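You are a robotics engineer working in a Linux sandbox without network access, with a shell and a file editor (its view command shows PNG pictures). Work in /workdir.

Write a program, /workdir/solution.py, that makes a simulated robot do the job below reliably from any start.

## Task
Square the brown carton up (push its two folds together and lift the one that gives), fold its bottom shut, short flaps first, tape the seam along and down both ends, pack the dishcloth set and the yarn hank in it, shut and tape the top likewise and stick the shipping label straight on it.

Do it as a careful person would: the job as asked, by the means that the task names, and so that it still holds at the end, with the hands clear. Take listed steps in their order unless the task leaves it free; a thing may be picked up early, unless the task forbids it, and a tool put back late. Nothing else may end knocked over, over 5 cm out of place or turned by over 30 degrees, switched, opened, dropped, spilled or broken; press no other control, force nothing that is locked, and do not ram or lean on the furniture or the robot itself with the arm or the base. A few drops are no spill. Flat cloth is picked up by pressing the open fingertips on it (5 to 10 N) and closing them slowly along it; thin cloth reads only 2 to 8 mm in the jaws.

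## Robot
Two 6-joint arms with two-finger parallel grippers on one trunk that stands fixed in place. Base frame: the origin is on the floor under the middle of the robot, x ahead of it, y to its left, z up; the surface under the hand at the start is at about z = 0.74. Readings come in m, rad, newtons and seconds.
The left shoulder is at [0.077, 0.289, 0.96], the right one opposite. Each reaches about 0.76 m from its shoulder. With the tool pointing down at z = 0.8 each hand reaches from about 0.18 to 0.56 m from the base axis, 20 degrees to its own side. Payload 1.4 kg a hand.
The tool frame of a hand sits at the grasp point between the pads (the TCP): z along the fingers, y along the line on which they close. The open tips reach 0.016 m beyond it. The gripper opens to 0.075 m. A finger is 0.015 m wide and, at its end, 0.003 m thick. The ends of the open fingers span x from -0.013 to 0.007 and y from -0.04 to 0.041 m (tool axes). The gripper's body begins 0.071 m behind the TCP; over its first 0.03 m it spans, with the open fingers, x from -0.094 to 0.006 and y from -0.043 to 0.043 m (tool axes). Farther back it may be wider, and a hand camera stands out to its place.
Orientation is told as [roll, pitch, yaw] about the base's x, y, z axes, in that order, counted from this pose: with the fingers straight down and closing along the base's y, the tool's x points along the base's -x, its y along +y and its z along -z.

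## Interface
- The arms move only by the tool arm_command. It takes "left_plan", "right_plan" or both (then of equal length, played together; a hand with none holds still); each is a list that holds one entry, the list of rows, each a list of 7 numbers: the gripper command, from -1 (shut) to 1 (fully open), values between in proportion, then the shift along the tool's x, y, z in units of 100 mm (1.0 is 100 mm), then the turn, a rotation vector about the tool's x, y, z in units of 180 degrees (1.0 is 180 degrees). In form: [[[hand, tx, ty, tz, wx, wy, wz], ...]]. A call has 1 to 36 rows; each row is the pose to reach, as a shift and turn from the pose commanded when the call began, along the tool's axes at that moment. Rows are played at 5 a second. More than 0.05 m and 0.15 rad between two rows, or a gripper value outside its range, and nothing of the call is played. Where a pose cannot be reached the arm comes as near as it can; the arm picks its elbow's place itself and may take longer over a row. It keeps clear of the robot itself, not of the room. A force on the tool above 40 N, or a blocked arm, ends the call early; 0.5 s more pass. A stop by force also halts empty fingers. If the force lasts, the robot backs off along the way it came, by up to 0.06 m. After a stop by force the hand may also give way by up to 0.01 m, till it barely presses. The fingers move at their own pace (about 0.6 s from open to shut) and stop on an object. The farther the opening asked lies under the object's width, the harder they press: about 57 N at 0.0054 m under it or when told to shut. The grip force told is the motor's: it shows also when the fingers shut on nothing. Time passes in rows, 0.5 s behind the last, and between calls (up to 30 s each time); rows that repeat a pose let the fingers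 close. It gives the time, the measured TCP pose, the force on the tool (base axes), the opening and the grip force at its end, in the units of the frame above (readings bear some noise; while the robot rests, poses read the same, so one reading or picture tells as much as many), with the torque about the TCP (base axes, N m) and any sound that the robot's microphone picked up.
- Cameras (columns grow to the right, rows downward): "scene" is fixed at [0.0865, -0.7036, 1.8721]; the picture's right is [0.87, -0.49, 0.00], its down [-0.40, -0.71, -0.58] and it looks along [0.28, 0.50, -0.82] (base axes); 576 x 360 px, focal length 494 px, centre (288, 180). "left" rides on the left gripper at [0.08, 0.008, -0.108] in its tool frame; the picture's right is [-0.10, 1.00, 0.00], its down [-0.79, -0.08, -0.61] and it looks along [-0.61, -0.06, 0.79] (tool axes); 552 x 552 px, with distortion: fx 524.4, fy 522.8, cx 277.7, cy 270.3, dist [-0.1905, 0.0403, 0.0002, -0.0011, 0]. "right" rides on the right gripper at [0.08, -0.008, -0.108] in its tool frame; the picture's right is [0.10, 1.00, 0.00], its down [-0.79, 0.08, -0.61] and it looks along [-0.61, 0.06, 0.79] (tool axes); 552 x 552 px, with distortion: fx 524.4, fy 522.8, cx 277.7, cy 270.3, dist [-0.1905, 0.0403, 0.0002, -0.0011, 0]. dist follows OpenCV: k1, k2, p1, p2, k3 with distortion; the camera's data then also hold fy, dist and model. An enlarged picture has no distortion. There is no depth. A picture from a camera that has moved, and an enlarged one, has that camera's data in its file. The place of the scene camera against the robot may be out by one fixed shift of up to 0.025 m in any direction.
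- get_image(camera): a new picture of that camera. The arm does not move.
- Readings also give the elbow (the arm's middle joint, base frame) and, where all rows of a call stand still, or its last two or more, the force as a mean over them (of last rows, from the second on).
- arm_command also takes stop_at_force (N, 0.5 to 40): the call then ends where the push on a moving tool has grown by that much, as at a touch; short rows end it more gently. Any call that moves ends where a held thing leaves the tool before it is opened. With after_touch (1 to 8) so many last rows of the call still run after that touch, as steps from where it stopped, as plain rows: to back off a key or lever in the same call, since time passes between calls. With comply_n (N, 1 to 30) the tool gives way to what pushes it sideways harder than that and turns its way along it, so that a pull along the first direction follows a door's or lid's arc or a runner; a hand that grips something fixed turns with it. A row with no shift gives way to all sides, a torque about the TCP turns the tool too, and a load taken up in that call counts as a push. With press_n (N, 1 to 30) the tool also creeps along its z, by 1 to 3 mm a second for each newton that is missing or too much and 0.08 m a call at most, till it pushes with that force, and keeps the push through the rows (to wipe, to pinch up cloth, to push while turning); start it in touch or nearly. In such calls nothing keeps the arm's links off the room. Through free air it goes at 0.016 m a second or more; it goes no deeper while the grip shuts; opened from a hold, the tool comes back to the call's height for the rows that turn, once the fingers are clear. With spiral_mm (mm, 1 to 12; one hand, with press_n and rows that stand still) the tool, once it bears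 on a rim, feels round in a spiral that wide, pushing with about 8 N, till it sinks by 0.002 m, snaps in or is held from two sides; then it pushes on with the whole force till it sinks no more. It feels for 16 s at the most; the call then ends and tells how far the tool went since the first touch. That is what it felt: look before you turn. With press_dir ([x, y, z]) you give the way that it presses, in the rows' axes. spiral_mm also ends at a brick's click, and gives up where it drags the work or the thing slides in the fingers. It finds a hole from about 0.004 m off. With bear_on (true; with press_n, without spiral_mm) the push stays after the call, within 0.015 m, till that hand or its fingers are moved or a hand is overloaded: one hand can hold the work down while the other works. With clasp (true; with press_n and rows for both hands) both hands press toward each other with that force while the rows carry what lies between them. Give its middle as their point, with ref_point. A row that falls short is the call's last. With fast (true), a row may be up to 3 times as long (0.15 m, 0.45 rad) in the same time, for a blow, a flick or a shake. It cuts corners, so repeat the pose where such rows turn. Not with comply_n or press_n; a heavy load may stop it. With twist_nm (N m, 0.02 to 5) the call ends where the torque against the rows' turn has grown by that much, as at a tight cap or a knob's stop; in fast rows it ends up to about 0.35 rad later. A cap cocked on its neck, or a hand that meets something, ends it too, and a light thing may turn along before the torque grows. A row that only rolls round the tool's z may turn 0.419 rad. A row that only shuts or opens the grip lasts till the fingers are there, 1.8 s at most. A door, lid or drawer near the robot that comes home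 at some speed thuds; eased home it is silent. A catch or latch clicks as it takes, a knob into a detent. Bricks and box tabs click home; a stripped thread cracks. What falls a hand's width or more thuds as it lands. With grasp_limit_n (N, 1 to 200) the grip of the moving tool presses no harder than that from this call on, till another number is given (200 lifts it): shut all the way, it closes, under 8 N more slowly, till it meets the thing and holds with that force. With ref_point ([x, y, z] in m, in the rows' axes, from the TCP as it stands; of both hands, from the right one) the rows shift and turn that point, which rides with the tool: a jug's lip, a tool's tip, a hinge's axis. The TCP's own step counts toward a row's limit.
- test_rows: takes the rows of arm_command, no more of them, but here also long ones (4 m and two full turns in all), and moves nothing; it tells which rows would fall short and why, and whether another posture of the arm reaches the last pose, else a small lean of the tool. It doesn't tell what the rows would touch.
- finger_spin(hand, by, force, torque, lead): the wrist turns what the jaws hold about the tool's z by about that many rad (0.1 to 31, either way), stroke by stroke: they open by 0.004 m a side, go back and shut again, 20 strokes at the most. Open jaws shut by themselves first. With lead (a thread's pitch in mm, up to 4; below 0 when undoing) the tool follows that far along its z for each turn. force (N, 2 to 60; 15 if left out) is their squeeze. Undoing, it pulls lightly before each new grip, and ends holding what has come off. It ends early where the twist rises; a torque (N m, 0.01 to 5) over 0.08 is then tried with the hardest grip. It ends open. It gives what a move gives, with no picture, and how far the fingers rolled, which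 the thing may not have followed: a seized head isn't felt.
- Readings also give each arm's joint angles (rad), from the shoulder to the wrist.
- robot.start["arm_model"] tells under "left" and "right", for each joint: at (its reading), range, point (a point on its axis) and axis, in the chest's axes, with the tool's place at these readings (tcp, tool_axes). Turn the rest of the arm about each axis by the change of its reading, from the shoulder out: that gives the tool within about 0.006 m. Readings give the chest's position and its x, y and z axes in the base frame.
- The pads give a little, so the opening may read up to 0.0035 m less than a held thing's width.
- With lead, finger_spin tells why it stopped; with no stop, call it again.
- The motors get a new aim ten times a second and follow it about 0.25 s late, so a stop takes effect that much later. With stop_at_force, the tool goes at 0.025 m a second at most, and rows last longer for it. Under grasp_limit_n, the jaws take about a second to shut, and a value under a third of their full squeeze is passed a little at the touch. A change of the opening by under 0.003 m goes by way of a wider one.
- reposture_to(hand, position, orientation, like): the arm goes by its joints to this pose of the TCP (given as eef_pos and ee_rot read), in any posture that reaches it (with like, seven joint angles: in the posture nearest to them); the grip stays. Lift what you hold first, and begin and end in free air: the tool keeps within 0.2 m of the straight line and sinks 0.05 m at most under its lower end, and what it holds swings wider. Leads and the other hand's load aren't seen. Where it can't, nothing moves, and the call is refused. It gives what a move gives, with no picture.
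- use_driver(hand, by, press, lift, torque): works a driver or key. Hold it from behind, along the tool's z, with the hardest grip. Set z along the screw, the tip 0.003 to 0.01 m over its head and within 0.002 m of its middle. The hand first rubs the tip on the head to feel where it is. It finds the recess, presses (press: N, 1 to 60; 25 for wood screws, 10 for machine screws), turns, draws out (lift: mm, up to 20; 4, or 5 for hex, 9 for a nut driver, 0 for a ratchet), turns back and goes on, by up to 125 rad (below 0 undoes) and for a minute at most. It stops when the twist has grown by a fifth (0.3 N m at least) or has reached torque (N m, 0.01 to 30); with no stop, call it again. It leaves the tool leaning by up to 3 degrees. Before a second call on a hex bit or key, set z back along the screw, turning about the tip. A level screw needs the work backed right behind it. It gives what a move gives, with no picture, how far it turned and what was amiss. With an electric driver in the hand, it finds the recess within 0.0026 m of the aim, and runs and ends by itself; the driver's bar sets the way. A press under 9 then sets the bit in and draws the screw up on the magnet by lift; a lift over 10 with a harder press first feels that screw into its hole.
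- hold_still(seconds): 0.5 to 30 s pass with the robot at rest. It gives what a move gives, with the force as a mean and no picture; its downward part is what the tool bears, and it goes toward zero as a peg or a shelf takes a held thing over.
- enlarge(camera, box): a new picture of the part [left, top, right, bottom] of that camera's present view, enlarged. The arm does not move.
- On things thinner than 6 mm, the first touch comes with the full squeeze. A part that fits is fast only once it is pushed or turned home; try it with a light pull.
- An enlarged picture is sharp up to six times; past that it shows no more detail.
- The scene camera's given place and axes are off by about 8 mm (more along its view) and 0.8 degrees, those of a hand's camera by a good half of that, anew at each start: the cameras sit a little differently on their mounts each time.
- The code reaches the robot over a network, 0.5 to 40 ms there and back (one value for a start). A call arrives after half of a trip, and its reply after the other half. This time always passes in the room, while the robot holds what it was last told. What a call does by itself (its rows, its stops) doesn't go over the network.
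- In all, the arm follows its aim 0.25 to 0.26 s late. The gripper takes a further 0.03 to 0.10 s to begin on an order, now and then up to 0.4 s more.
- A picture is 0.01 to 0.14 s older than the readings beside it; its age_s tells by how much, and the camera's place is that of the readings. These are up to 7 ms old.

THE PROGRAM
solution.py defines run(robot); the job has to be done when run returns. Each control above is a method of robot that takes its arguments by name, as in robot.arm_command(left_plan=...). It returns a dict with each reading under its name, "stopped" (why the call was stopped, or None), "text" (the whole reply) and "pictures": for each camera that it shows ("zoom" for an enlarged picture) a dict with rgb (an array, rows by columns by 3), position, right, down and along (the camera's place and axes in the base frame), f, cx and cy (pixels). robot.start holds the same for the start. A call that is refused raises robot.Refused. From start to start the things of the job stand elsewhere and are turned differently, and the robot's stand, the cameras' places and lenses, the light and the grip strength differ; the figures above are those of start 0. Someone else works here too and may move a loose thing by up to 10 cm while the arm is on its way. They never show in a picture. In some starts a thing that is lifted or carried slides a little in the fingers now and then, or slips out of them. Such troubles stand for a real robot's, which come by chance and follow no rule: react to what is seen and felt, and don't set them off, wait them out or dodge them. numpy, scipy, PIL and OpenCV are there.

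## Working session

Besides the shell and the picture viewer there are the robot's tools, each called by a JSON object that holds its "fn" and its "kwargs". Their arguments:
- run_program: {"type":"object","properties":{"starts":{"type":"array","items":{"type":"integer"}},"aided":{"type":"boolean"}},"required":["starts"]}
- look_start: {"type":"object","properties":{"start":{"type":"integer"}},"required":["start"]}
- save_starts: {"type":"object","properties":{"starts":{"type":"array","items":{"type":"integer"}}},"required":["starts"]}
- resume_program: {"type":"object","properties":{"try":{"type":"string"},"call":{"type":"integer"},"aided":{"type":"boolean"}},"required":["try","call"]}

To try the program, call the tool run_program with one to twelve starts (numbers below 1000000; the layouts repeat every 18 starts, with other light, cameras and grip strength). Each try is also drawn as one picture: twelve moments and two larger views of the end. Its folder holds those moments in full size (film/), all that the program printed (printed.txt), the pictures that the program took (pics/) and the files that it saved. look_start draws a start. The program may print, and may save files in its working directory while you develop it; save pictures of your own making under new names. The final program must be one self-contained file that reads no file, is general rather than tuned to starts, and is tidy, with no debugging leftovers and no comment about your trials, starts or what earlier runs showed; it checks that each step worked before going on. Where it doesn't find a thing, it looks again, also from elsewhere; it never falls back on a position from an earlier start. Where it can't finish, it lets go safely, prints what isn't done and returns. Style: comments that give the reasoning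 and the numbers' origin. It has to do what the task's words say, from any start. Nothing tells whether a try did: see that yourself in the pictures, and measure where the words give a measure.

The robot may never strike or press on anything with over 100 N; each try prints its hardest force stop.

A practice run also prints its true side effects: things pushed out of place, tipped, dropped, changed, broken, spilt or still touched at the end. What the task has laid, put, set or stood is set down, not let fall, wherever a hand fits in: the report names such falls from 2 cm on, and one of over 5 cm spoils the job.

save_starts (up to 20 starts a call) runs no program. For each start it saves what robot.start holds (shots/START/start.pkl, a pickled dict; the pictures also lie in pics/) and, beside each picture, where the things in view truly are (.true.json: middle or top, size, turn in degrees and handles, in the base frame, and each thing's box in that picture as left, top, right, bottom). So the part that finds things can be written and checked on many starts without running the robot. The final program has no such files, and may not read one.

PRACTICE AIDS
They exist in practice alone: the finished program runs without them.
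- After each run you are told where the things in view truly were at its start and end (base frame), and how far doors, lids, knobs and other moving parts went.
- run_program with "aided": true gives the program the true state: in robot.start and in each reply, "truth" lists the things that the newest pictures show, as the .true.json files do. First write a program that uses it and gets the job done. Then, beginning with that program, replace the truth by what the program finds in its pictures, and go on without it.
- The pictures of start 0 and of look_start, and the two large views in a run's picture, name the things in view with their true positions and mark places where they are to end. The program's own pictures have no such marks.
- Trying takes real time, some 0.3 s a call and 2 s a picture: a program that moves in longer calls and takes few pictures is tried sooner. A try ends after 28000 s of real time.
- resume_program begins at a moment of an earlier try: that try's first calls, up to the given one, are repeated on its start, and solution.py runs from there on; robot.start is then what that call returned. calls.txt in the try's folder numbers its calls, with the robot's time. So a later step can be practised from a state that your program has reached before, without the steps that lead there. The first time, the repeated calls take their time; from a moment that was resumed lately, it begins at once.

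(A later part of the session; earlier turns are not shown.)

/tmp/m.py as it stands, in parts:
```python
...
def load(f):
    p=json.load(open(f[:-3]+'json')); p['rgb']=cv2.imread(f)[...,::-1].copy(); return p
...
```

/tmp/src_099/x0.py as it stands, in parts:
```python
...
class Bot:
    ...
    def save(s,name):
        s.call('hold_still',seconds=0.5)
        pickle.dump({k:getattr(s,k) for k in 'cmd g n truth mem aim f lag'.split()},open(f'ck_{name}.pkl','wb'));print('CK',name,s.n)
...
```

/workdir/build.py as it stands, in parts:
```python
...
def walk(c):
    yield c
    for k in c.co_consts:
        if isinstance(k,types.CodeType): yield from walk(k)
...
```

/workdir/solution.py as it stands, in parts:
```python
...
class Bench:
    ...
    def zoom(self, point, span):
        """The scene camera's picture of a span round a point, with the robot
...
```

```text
truly, at the start (base frame, m): brown carton middle [0.404, 0.012, 0.742], turned -95.0 degrees; dishcloth set middle [0.371, 0.301, 0.765], turned 106.0 degrees; brown carton inside top [0.359, 0.015, 0.818], turned -95.0 degrees; yarn hank middle [0.545, 0.319, 0.766], turned 142.0 degrees; shipping label middle [0.522, -0.42, 0.815], turned -108.0 degrees; brown carton back bottom flap middle [0.302, -0.13, 0.751], turned to 0.0 degrees (shut 90.0, open 0.0); brown carton left bottom flap middle [0.322, 0.054, 0.748], turned to 0.0 degrees (shut 90.0, open 0.0); brown carton right bottom flap middle [0.303, -0.165, 0.744], turned to -0.0 degrees (shut 90.0, open 0.0); brown carton front bottom flap middle [0.315, 0.019, 0.742], turned to 0.0 degrees (shut 90.0, open 0.0); brown carton back wall middle [0.39, -0.138, 0.751], turned to 178.0 degrees (shut 90.0, open 0.0); brown carton left wall middle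 [0.407, 0.046, 0.748], turned to 2.0 degrees (shut 90.0, open 0.0); brown carton right wall middle [0.387, -0.173, 0.744], turned to 2.0 degrees (shut 90.0, open 0.0); brown carton left top flap middle [0.491, 0.039, 0.748], turned to 0.0 degrees (shut 90.0, open 0.0); brown carton back top flap middle [0.479, -0.146, 0.751], turned to 0.0 degrees (shut 90.0, open 0.0); brown carton front top flap middle [0.492, 0.004, 0.742], turned to 0.0 degrees (shut 90.0, open 0.0)
truly, at the end (base frame, m): brown carton middle [0.495, -0.057, 0.792], turned -119.0 degrees; dishcloth set middle [0.396, 0.004, 0.772], turned 59.0 degrees; shipping label middle [0.402, -0.005, 0.845], turned -31.0 degrees; brown carton back top flap middle [0.395, -0.001, 0.843], turned to 90.1 degrees (shut 90.0, open 0.0); brown carton left top flap middle [0.465, 0.045, 0.839], turned to 89.8 degrees (shut 90.0, open 0.0); brown carton right top flap middle [0.392, -0.084, 0.839], turned to 89.8 degrees (shut 90.0, open 0.0); brown carton back wall middle [0.362, 0.018, 0.792], turned to 90.2 degrees (shut 90.0, open 0.0); brown carton left wall middle [0.483, 0.078, 0.792], turned to 89.8 degrees (shut 90.0, open 0.0); brown carton front top flap middle [0.462, -0.038, 0.843], turned to 90.1 degrees (shut 90.0, open 0.0); brown carton right wall middle [0.373, -0.117, 0.792], turned to 89.8 degrees (shut 90.0, open 0.0)
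truly, parts that move: brown carton back bottom flap turns from 90 (shut) to 0 (open) degrees: 0 at the start, 0 to 90.3 on the way, 90 at the end; brown carton left bottom flap turns from 90 (shut) to 0 (open) degrees: 0 at the start, 0 to 116.4 on the way, 89.7 at the end; brown carton right bottom flap turns from 90 (shut) to 0 (open) degrees: -0 at the start, -0 to 108.4 on the way, 89.7 at the end; brown carton front bottom flap turns from 90 (shut) to 0 (open) degrees: 0 at the start, 0 to 90.3 on the way, 90 at the end; brown carton back wall turns from 90 (shut) to 0 (open) degrees: 178 at the start, 45 to 178 on the way, 90.2 at the end; brown carton left wall turns from 90 (shut) to 0 (open) degrees: 2 at the start, 2 to 135 on the way, 89.8 at the end; brown carton right wall turns from 90 (shut) to 0 (open) degrees: 2 at the start, 2 to 135 on the way, 89.8 at the end; brown carton left top flap turns from 90 (shut) to 0 (open) degrees: 0 at the start, -3.5 to 117.4 on the way, 89.8 at the end
The carton is packed, taped and labelled.

start 153: the program ran to its end; ended at 1246 s after 515 calls; force stops 0; side effects: none; picture: runs/099_start153/film.png
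truly, at the start (base frame, m): brown carton middle [0.397, 0.097, 0.742], turned 17.0 degrees; dishcloth set middle [0.369, 0.485, 0.765], turned 158.0 degrees; brown carton inside top [0.411, 0.054, 0.818], turned 17.0 degrees; yarn hank middle [0.605, 0.468, 0.766], turned -172.0 degrees; shipping label middle [0.601, -0.263, 0.815], turned -115.0 degrees; brown carton left top flap middle [0.339, 0.167, 0.748], turned to 0.0 degrees (shut 90.0, open 0.0); brown carton front top flap middle [0.371, 0.182, 0.742], turned to 0.0 degrees (shut 90.0, open 0.0); brown carton left bottom flap middle [0.389, 0.005, 0.748], turned to 0.0 degrees (shut 90.0, open 0.0); brown carton left wall middle [0.364, 0.086, 0.748], turned to 2.0 degrees (shut 90.0, open 0.0); brown carton front bottom flap middle [0.424, 0.012, 0.742], turned to 0.0 degrees (shut 90.0, open 0.0); brown carton back top flap middle [0.514, 0.226, 0.751], turned to 0.0 degrees (shut 90.0, open 0.0); brown carton back wall middle [0.541, 0.141, 0.751], turned to 178.0 degrees (shut 90.0, open 0.0); brown carton back bottom flap middle [0.567, 0.056, 0.751], turned to 0.0 degrees (shut 90.0, open 0.0); red tape gun middle [0.427, -0.321, 0.769], turned -90.0 degrees
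truly, at the end (base frame, m): brown carton middle [0.493, 0.001, 0.792], turned -118.0 degrees; dishcloth set middle [0.384, 0.046, 0.772], turned 61.0 degrees; shipping label middle [0.401, 0.047, 0.845], turned -27.0 degrees; brown carton back top flap middle [0.39, 0.054, 0.843], turned to 90.1 degrees (shut 90.0, open 0.0); brown carton left top flap middle [0.459, 0.101, 0.839], turned to 89.8 degrees (shut 90.0, open 0.0); brown carton front top flap middle [0.459, 0.018, 0.843], turned to 90.1 degrees (shut 90.0, open 0.0); brown carton back wall middle [0.357, 0.072, 0.792], turned to 90.2 degrees (shut 90.0, open 0.0); brown carton right top flap middle [0.39, -0.029, 0.839], turned to 89.8 degrees (shut 90.0, open 0.0); brown carton left wall middle [0.477, 0.135, 0.792], turned to 89.8 degrees (shut 90.0, open 0.0); brown carton right wall middle [0.372, -0.062, 0.792], turned to 89.8 degrees (shut 90.0, open 0.0)
truly, parts that move: brown carton left top flap turns from 90 (shut) to 0 (open) degrees: 0 at the start, -1.2 to 114.1 on the way, 89.8 at the end; brown carton front top flap turns from 90 (shut) to 0 (open) degrees: 0 at the start, -3.4 to 90.3 on the way, 90.1 at the end; brown carton left bottom flap turns from 90 (shut) to 0 (open) degrees: 0 at the start, 0 to 113.8 on the way, 89.7 at the end; brown carton left wall turns from 90 (shut) to 0 (open) degrees: 2 at the start, 2 to 135 on the way, 89.8 at the end; brown carton front bottom flap turns from 90 (shut) to 0 (open) degrees: 0 at the start, -1.7 to 90.3 on the way, 90 at the end; brown carton back top flap turns from 90 (shut) to 0 (open) degrees: 0 at the start, -1.9 to 90.3 on the way, 90.1 at the end; brown carton back wall turns from 90 (shut) to 0 (open) degrees: 178 at the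 start, 45 to 178 on the way, 90.2 at the end; brown carton back bottom flap turns from 90 (shut) to 0 (open) degrees: 0 at the start, 0 to 90.3 on the way, 90 at the end
The carton is packed, taped and labelled.

start 154: the program ran to its end; ended at 1105 s after 481 calls; force stops 0; side effects: none; picture: runs/099_start154/film.png
truly, at the start (base frame, m): brown carton middle [0.413, -0.035, 0.742], turned -90.0 degrees; dishcloth set middle [0.346, 0.227, 0.765], turned -68.0 degrees; brown carton inside top [0.368, -0.035, 0.818], turned -90.0 degrees; yarn hank middle [0.506, 0.326, 0.766], turned -78.0 degrees; shipping label middle [0.538, -0.46, 0.815], turned -90.0 degrees; brown carton back bottom flap middle [0.324, -0.185, 0.751], turned to 0.0 degrees (shut 90.0, open 0.0); brown carton front bottom flap middle [0.324, -0.035, 0.742], turned to 0.0 degrees (shut 90.0, open 0.0); brown carton right bottom flap middle [0.328, -0.22, 0.744], turned to -0.0 degrees (shut 90.0, open 0.0); brown carton left bottom flap middle [0.328, 0.0, 0.748], turned to 0.0 degrees (shut 90.0, open 0.0); brown carton back wall middle [0.413, -0.185, 0.751], turned to 178.0 degrees (shut 90.0, open 0.0); brown carton right wall middle [0.413, -0.22, 0.744], turned to 2.0 degrees (shut 90.0, open 0.0); brown carton left wall middle [0.413, 0.0, 0.748], turned to 2.0 degrees (shut 90.0, open 0.0); brown carton back top flap middle [0.502, -0.185, 0.751], turned to 0.0 degrees (shut 90.0, open 0.0); brown carton front top flap middle [0.502, -0.035, 0.742], turned to 0.0 degrees (shut 90.0, open 0.0); brown carton right top flap middle [0.498, -0.22, 0.744], turned to -0.0 degrees (shut 90.0, open 0.0); brown carton left top flap middle [0.498, 0.0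, 0.748], turned to 0.0 degrees (shut 90.0, open 0.0)
truly, at the end (base frame, m): brown carton middle [0.499, -0.024, 0.792], turned -93.0 degrees; shipping label middle [0.4, -0.02, 0.845], turned -4.0 degrees; brown carton left top flap middle [0.427, 0.054, 0.839], turned to 89.9 degrees (shut 90.0, open 0.0); brown carton back top flap middle [0.384, -0.017, 0.843], turned to 90.2 degrees (shut 90.0, open 0.0); brown carton left wall middle [0.429, 0.093, 0.792], turned to 89.9 degrees (shut 90.0, open 0.0); brown carton front top flap middle [0.461, -0.021, 0.843], turned to 90.1 degrees (shut 90.0, open 0.0); brown carton back wall middle [0.346, -0.015, 0.792], turned to 90.1 degrees (shut 90.0, open 0.0); brown carton right top flap middle [0.418, -0.093, 0.839], turned to 89.9 degrees (shut 90.0, open 0.0); brown carton right wall middle [0.416, -0.131, 0.792], turned to 89.9 degrees (shut 90.0, open 0.0)
truly, parts that move: brown carton back bottom flap turns from 90 (shut) to 0 (open) degrees: 0 at the start, 0 to 90.3 on the way, 90 at the end; brown carton front bottom flap turns from 90 (shut) to 0 (open) degrees: 0 at the start, -1.5 to 90.3 on the way, 90 at the end; brown carton right bottom flap turns from 90 (shut) to 0 (open) degrees: -0 at the start, -0 to 108.7 on the way, 89.7 at the end; brown carton left bottom flap turns from 90 (shut) to 0 (open) degrees: 0 at the start, 0 to 116 on the way, 89.7 at the end; brown carton back wall turns from 90 (shut) to 0 (open) degrees: 178 at the start, 45 to 178 on the way, 90.1 at the end; brown carton right wall turns from 90 (shut) to 0 (open) degrees: 2 at the start, 2 to 135 on the way, 89.9 at the end; brown carton left wall turns from 90 (shut) to 0 (open) degrees: 2 at the start, 2 to 135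 on the way, 89.9 at the end; brown carton back top flap turns from 90 (shut) to 0 (open) degrees: 0 at the start, -1 to 90.3 on the way, 90.2 at the end
The carton is packed, taped and labelled.

start 155: the program ran to its end; ended at 1084 s after 479 calls; force stops 0; side effects: none; picture: runs/099_start155/film.png
truly, at the start (base frame, m): brown carton middle [0.389, 0.113, 0.742], turned -83.0 degrees; dishcloth set middle [0.468, 0.358, 0.765], turned 38.0 degrees; brown carton inside top [0.344, 0.108, 0.818], turned -83.0 degrees; yarn hank middle [0.617, 0.159, 0.766], turned -98.0 degrees; shipping label middle [0.558, -0.256, 0.815], turned -98.0 degrees; brown carton back bottom flap middle [0.319, -0.046, 0.751], turned to 0.0 degrees (shut 90.0, open 0.0); brown carton left bottom flap middle [0.3, 0.138, 0.748], turned to 0.0 degrees (shut 90.0, open 0.0); brown carton left wall middle [0.384, 0.148, 0.748], turned to 2.0 degrees (shut 90.0, open 0.0); brown carton back wall middle [0.407, -0.036, 0.751], turned to 178.0 degrees (shut 90.0, open 0.0); brown carton front bottom flap middle [0.301, 0.102, 0.742], turned to 0.0 degrees (shut 90.0, open 0.0); brown carton left top flap middle [0.469, 0.158, 0.748], turned to 0.0 degrees (shut 90.0, open 0.0); brown carton front top flap middle [0.477, 0.124, 0.742], turned to 0.0 degrees (shut 90.0, open 0.0); brown carton back top flap middle [0.495, -0.025, 0.751], turned to 0.0 degrees (shut 90.0, open 0.0); label feeder middle [0.584, -0.259, 0.777], turned -98.0 degrees; red tape gun middle [0.403, -0.376, 0.769], turned -101.0 degrees
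truly, at the end (base frame, m): brown carton middle [0.501, -0.007, 0.792], turned -92.0 degrees; dishcloth set middle [0.382, -0.007, 0.772], turned -93.0 degrees; shipping label middle [0.4, -0.012, 0.845], turned -4.0 degrees; brown carton right top flap middle [0.422, -0.078, 0.839], turned to 89.9 degrees (shut 90.0, open 0.0); brown carton right wall middle [0.42, -0.116, 0.792], turned to 89.8 degrees (shut 90.0, open 0.0); brown carton back top flap middle [0.386, -0.003, 0.843], turned to 90.2 degrees (shut 90.0, open 0.0); brown carton front top flap middle [0.463, -0.006, 0.843], turned to 90.1 degrees (shut 90.0, open 0.0); brown carton back wall middle [0.348, -0.002, 0.792], turned to 90.2 degrees (shut 90.0, open 0.0); brown carton left top flap middle [0.427, 0.069, 0.839], turned to 89.9 degrees (shut 90.0, open 0.0); label feeder middle [0.585, -0.259, 0.777], turned -98.0 degrees; brown carton left wall middle [0.428, 0.107, 0.792], turned to 89.8 degrees (shut 90.0, open 0.0); red tape gun middle [0.404, -0.373, 0.769], turned -100.0 degrees; carton leaflet middle [0.786, 0.053, 0.873], turned -90.0 degrees
truly, parts that move: brown carton back bottom flap turns from 90 (shut) to 0 (open) degrees: 0 at the start, 0 to 90.3 on the way, 90 at the end; brown carton left bottom flap turns from 90 (shut) to 0 (open) degrees: 0 at the start, 0 to 118.1 on the way, 89.7 at the end; brown carton left wall turns from 90 (shut) to 0 (open) degrees: 2 at the start, 2 to 135 on the way, 89.8 at the end; brown carton back wall turns from 90 (shut) to 0 (open) degrees: 178 at the start, 45 to 178 on the way, 90.2 at the end; brown carton front bottom flap turns from 90 (shut) to 0 (open) degrees: 0 at the start, 0 to 90.3 on the way, 90 at the end; brown carton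 left top flap turns from 90 (shut) to 0 (open) degrees: 0 at the start, 0 to 117.3 on the way, 89.9 at the end; brown carton front top flap turns from 90 (shut) to 0 (open) degrees: 0 at the start, -3.2 to 90.3 on the way, 90.1 at the end; brown carton back top flap turns from 90 (shut) to 0 (open) degrees: 0 at the start, -2.6 to 90.3 on the way, 90.2 at the end
The carton is packed, taped and labelled.

start 156: the program ran to its end; ended at 1121 s after 474 calls; force stops 0; side effects: none; picture: runs/099_start156/film.png
truly, at the start (base frame, m): brown carton middle [0.493, 0.097, 0.742], turned -80.0 degrees; dishcloth set middle [0.361, 0.397, 0.765], turned 120.0 degrees; brown carton inside top [0.449, 0.09, 0.818], turned -80.0 degrees; yarn hank middle [0.565, 0.361, 0.766], turned 33.0 degrees; shipping label middle [0.544, -0.306, 0.815], turned -71.0 degrees; brown carton back bottom flap middle [0.43, -0.066, 0.751], turned to 0.0 degrees (shut 90.0, open 0.0); brown carton left bottom flap middle [0.403, 0.117, 0.748], turned to 0.0 degrees (shut 90.0, open 0.0); brown carton front bottom flap middle [0.405, 0.082, 0.742], turned to 0.0 degrees (shut 90.0, open 0.0); brown carton right bottom flap middle [0.44, -0.1, 0.744], turned to -0.0 degrees (shut 90.0, open 0.0); brown carton left wall middle [0.487, 0.132, 0.748], turned to 2.0 degrees (shut 90.0, open 0.0); brown carton back wall middle [0.518, -0.051, 0.751], turned to 178.0 degrees (shut 90.0, open 0.0); brown carton left top flap middle [0.571, 0.146, 0.748], turned to 0.0 degrees (shut 90.0, open 0.0); brown carton front top flap middle [0.581, 0.112, 0.742], turned to 0.0 degrees (shut 90.0, open 0.0); red tape gun middle [0.367, -0.307, 0.769], turned -87.0 degrees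; brown carton back top flap middle [0.605, -0.036, 0.751], turned to 0.0 degrees (shut 90.0, open 0.0)
truly, at the end (base frame, m): brown carton middle [0.499, -0.007, 0.792], turned -91.0 degrees; shipping label middle [0.401, -0.008, 0.845], turned -2.0 degrees; brown carton left top flap middle [0.424, 0.068, 0.839], turned to 89.9 degrees (shut 90.0, open 0.0); brown carton back top flap middle [0.383, -0.004, 0.843], turned to 90.2 degrees (shut 90.0, open 0.0); brown carton left wall middle [0.425, 0.107, 0.792], turned to 89.8 degrees (shut 90.0, open 0.0); brown carton front top flap middle [0.46, -0.006, 0.843], turned to 90.2 degrees (shut 90.0, open 0.0); brown carton back wall middle [0.345, -0.003, 0.792], turned to 90.2 degrees (shut 90.0, open 0.0); brown carton right top flap middle [0.42, -0.079, 0.839], turned to 89.9 degrees (shut 90.0, open 0.0); red tape gun middle [0.365, -0.314, 0.769], turned -87.0 degrees; brown carton right wall middle [0.419, -0.117, 0.792], turned to 89.8 degrees (shut 90.0, open 0.0)
truly, parts that move: brown carton back bottom flap turns from 90 (shut) to 0 (open) degrees: 0 at the start, 0 to 90.3 on the way, 90 at the end; brown carton left bottom flap turns from 90 (shut) to 0 (open) degrees: 0 at the start, 0 to 116.5 on the way, 89.7 at the end; brown carton front bottom flap turns from 90 (shut) to 0 (open) degrees: 0 at the start, 0 to 90.3 on the way, 90 at the end; brown carton right bottom flap turns from 90 (shut) to 0 (open) degrees: -0 at the start, -0 to 99.4 on the way, 89.7 at the end; brown carton left wall turns from 90 (shut) to 0 (open) degrees: 2 at the start, 2 to 135 on the way, 89.8 at the end; brown carton back wall turns from 90 (shut) to 0 (open) degrees: 178 at the start, 45 to 178 on the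 way, 90.2 at the end; brown carton left top flap turns from 90 (shut) to 0 (open) degrees: 0 at the start, 0 to 117.9 on the way, 89.9 at the end; brown carton front top flap turns from 90 (shut) to 0 (open) degrees: 0 at the start, -3.2 to 90.3 on the way, 90.2 at the end
The carton is packed, taped and labelled.

start 157: the program ran to its end; ended at 1135 s after 486 calls; force stops 0; side effects: none; picture: runs/099_start157/film.png
truly, at the start (base frame, m): brown carton middle [0.51, 0.138, 0.742], turned -80.0 degrees; dishcloth set middle [0.47, 0.448, 0.765], turned -109.0 degrees; brown carton inside top [0.466, 0.13, 0.818], turned -80.0 degrees; yarn hank middle [0.689, 0.369, 0.766], turned -112.0 degrees; shipping label middle [0.699, -0.285, 0.815], turned -94.0 degrees; brown carton left bottom flap middle [0.42, 0.158, 0.748], turned to 0.0 degrees (shut 90.0, open 0.0); brown carton front bottom flap middle [0.423, 0.123, 0.742], turned to 0.0 degrees (shut 90.0, open 0.0); brown carton back bottom flap middle [0.449, -0.025, 0.751], turned to 0.0 degrees (shut 90.0, open 0.0); brown carton left wall middle [0.504, 0.173, 0.748], turned to 2.0 degrees (shut 90.0, open 0.0); brown carton right bottom flap middle [0.458, -0.059, 0.744], turned to -0.0 degrees (shut 90.0, open 0.0); brown carton left top flap middle [0.588, 0.187, 0.748], turned to 0.0 degrees (shut 90.0, open 0.0); brown carton back wall middle [0.536, -0.01, 0.751], turned to 178.0 degrees (shut 90.0, open 0.0); brown carton right wall middle [0.542, -0.044, 0.744], turned to 2.0 degrees (shut 90.0, open 0.0); brown carton front top flap middle [0.598, 0.153, 0.742], turned to 0.0 degrees (shut 90.0, open 0.0); brown carton back top flap middle [0.624, 0.006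, 0.751], turned to 0.0 degrees (shut 90.0, open 0.0); red tape gun middle [0.545, -0.332, 0.769], turned -99.0 degrees
truly, at the end (base frame, m): brown carton middle [0.52, -0.055, 0.792], turned -118.0 degrees; dishcloth set middle [0.41, -0.004, 0.772], turned 62.0 degrees; shipping label middle [0.427, -0.01, 0.845], turned -28.0 degrees; brown carton back top flap middle [0.419, 0.0, 0.843], turned to 90.1 degrees (shut 90.0, open 0.0); brown carton left top flap middle [0.488, 0.047, 0.839], turned to 89.8 degrees (shut 90.0, open 0.0); brown carton back wall middle [0.385, 0.018, 0.792], turned to 90.1 degrees (shut 90.0, open 0.0); brown carton front top flap middle [0.487, -0.037, 0.843], turned to 90.1 degrees (shut 90.0, open 0.0); brown carton left wall middle [0.506, 0.08, 0.792], turned to 89.9 degrees (shut 90.0, open 0.0); brown carton right top flap middle [0.418, -0.083, 0.839], turned to 89.8 degrees (shut 90.0, open 0.0); brown carton right wall middle [0.399, -0.117, 0.792], turned to 89.9 degrees (shut 90.0, open 0.0); red tape gun middle [0.546, -0.335, 0.769], turned -98.0 degrees
truly, parts that move: brown carton left bottom flap turns from 90 (shut) to 0 (open) degrees: 0 at the start, 0 to 112.6 on the way, 89.7 at the end; brown carton front bottom flap turns from 90 (shut) to 0 (open) degrees: 0 at the start, 0 to 90.3 on the way, 90 at the end; brown carton back bottom flap turns from 90 (shut) to 0 (open) degrees: 0 at the start, 0 to 90.3 on the way, 90 at the end; brown carton left wall turns from 90 (shut) to 0 (open) degrees: 2 at the start, 2 to 135 on the way, 89.9 at the end; brown carton right bottom flap turns from 90 (shut) to 0 (open) degrees: -0 at the start, -0 to 109.2 on the way, 89.7 at the end; brown carton left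 top flap turns from 90 (shut) to 0 (open) degrees: 0 at the start, 0 to 113.2 on the way, 89.8 at the end; brown carton back wall turns from 90 (shut) to 0 (open) degrees: 178 at the start, 45 to 178 on the way, 90.1 at the end; brown carton right wall turns from 90 (shut) to 0 (open) degrees: 2 at the start, 2 to 135 on the way, 89.9 at the end
The carton is packed, taped and labelled.
```

```bash
cd /workdir && cmp solution.py runs/099_start157/solution.py && echo same; rm -f v/a.png v/b.png; python3 - <<'E'
from PIL import Image,ImageDraw
import glob,json,os
S=[141]+list(range(147,158))
for name,SS in (('a',S[:6]),('b',S[6:])):
    h=230;W=Image.new('RGB',(5*h+370,len(SS)*h))
    for i,s in enumerate(SS):
        d=f'/workdir/runs/099_start{s}'
        P=[(int(os.path.basename(f)[:3]),f) for f in sorted(glob.glob(d+'/pics/*.png')) if 'zoom' not in f and 'scene' not in f]
        P=[p for p in P if p[0]>230]
        pairs=[k for k in range(len(P)-1) if 'left' in P[k][1] and 'right' in P[k+1][1] and all(json.load(open(P[j][1][:-3]+'json'))['along'][2]>-0.75 for j in (k,k+1)) and abs(json.load(open(P[k+1][1][:-3]+'json'))['along'][1])>0.6]
        print(s,[P[k][0] for k in pairs])
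        a,b=pairs[0],pairs[-1]
        k=a+2
        while 'left' in P[k+1][1]:k+=1
        for j,q in enumerate((a,a+1,k,b,b+1)): W.paste(Image.open(P[q][1]).resize((h,h),Image.LANCZOS),(j*h,i*h))
        W.paste(Image.open(sorted(glob.glob(d+'/pics/*zoom.png'))[-1]).resize((370,h),Image.LANCZOS),(5*h,i*h))
        ImageDraw.Draw(W).text((3,i*h+3),str(s),fill='yellow')
    W.save(f'/workdir/v/{name}.png')
E
```

```text
same
141 [319, 502]
147 [341, 514]
148 [319, 493]
149 [296, 480]
150 [324, 494]
151 [315, 506]
152 [342, 512]
153 [351, 524]
154 [330, 502]
155 [308, 487]
156 [321, 491]
157 [318, 496]
```

View /workdir/v/a.png

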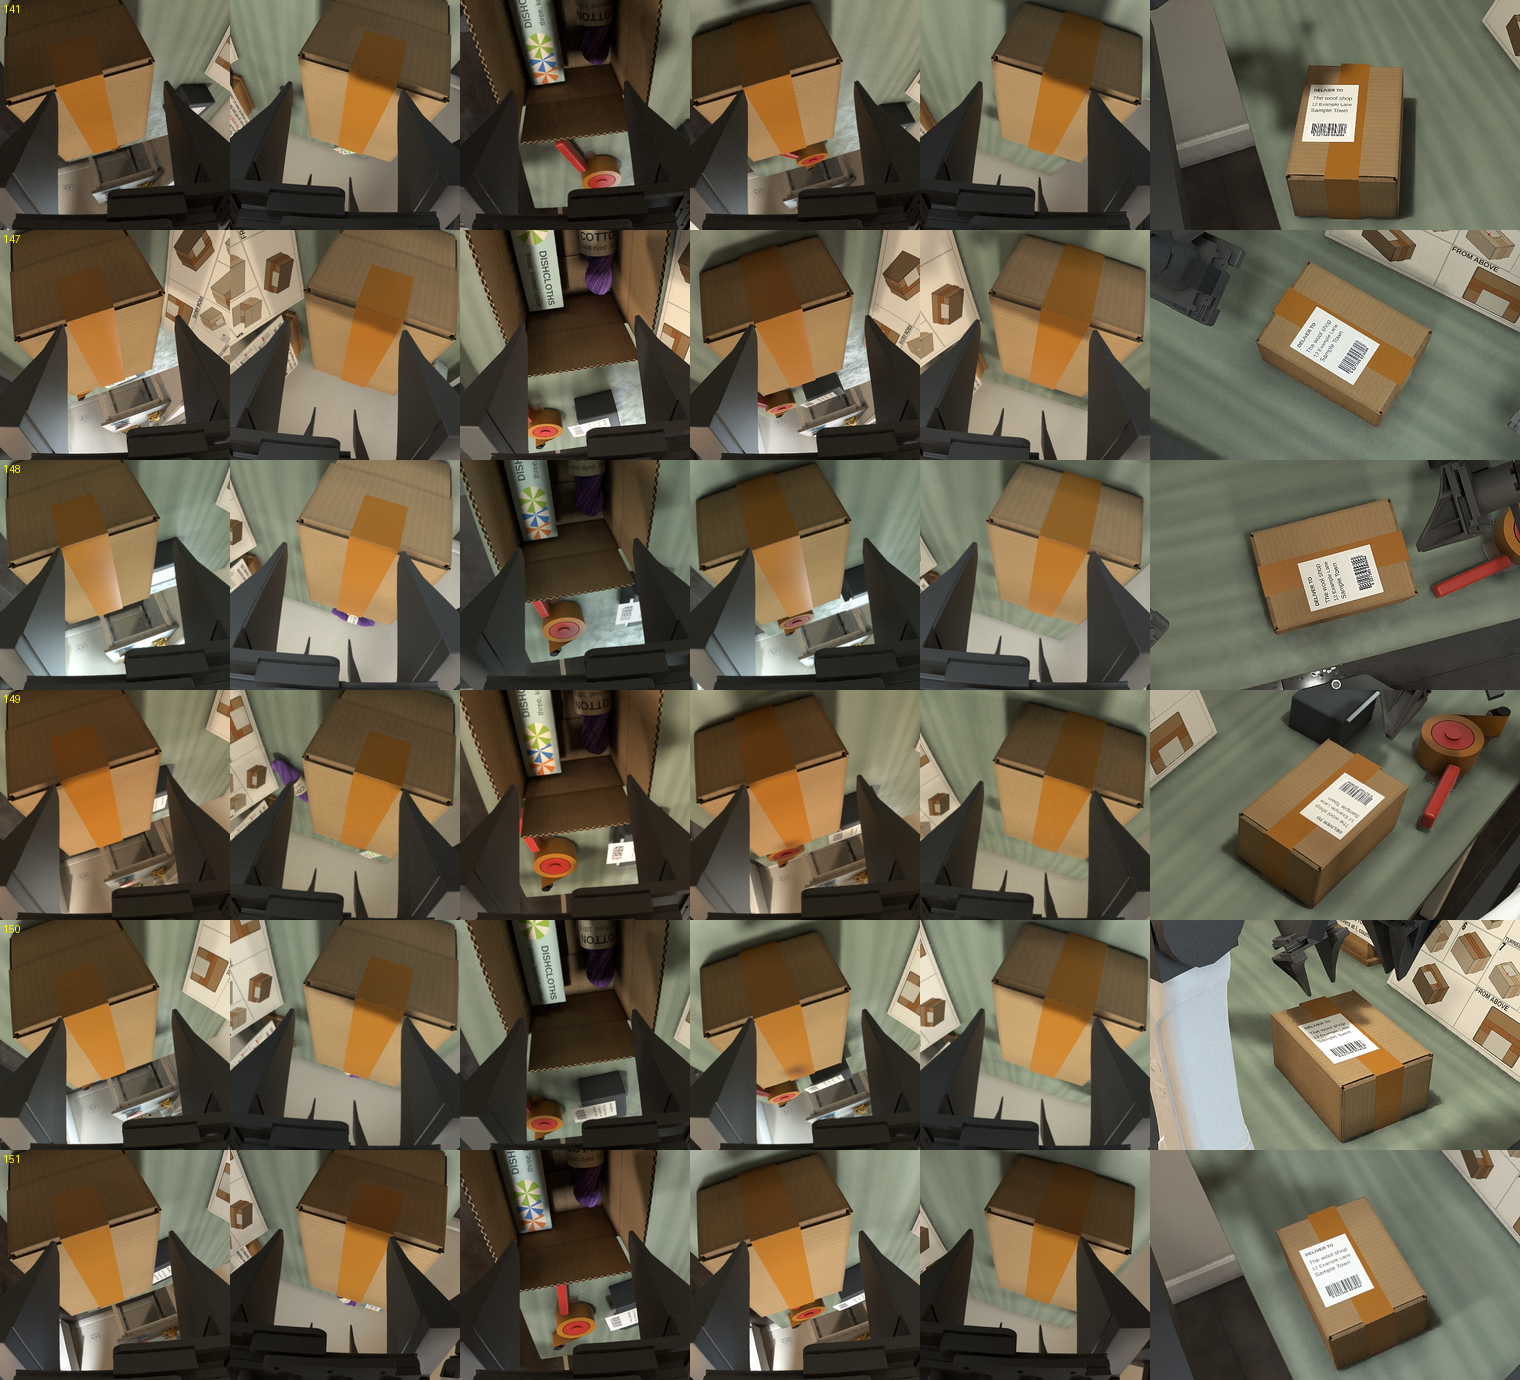

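View /workdir/v/b.png

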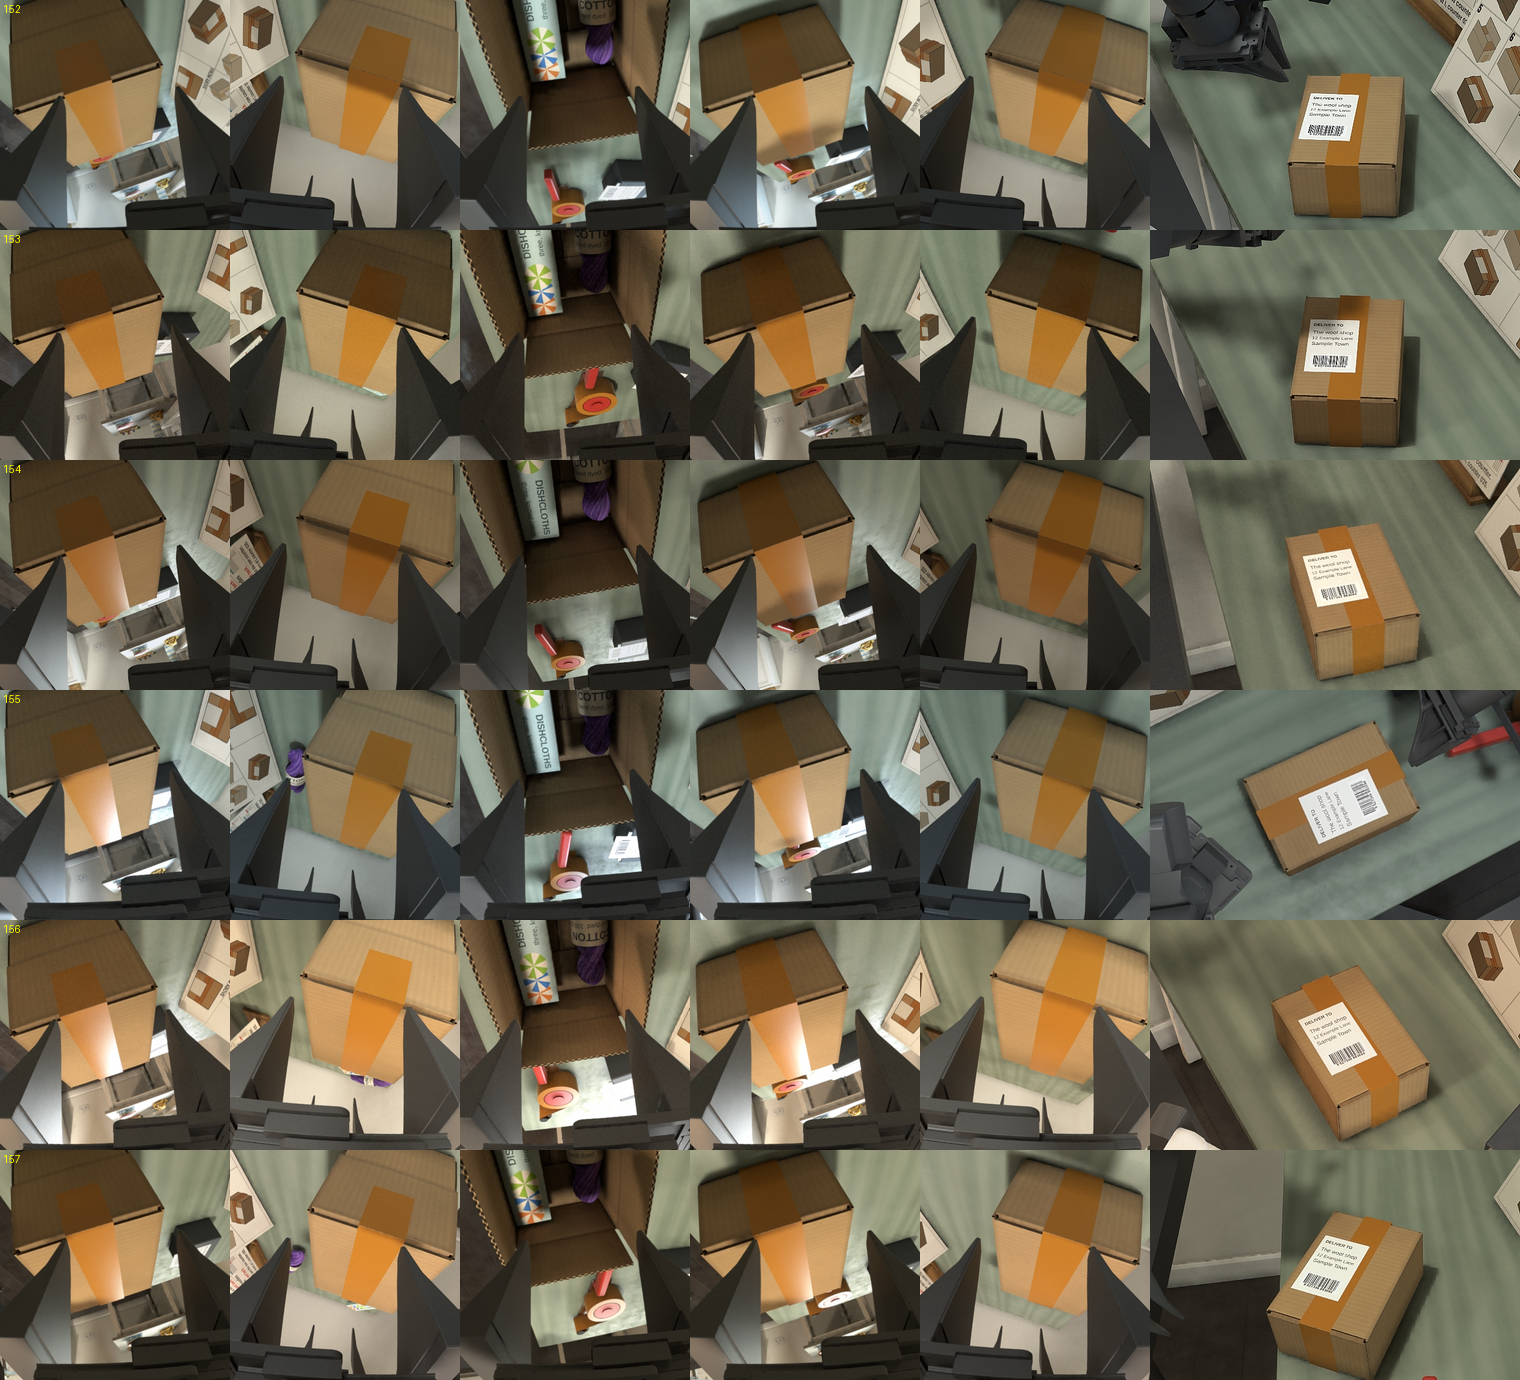

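```bash
cd /workdir && cmp solution.py runs/099_start157/solution.py && echo "same as run" && python3 - <<'E'
import ast,re
s=open('solution.py').read();t=ast.parse(s)
print('longest line',max(map(len,s.splitlines())))
print('leftovers',re.findall(r'dbg|snap\(|inhand|truth|pickle|\bopen\(|# dev|TODO',s))
names=[n.name for n in ast.walk(t) if isinstance(n,(ast.FunctionDef,ast.ClassDef))]+[a.asname or a.name for n in ast.walk(t) if isinstance(n,(ast.Import,ast.ImportFrom)) for a in n.names]
print('unused',[n for n in set(names) if len(re.findall(r'\b'+re.escape(n)+r'\b',s))<2])
E
```

```text
same as run
longest line 99
leftovers []
unused ['run']
```

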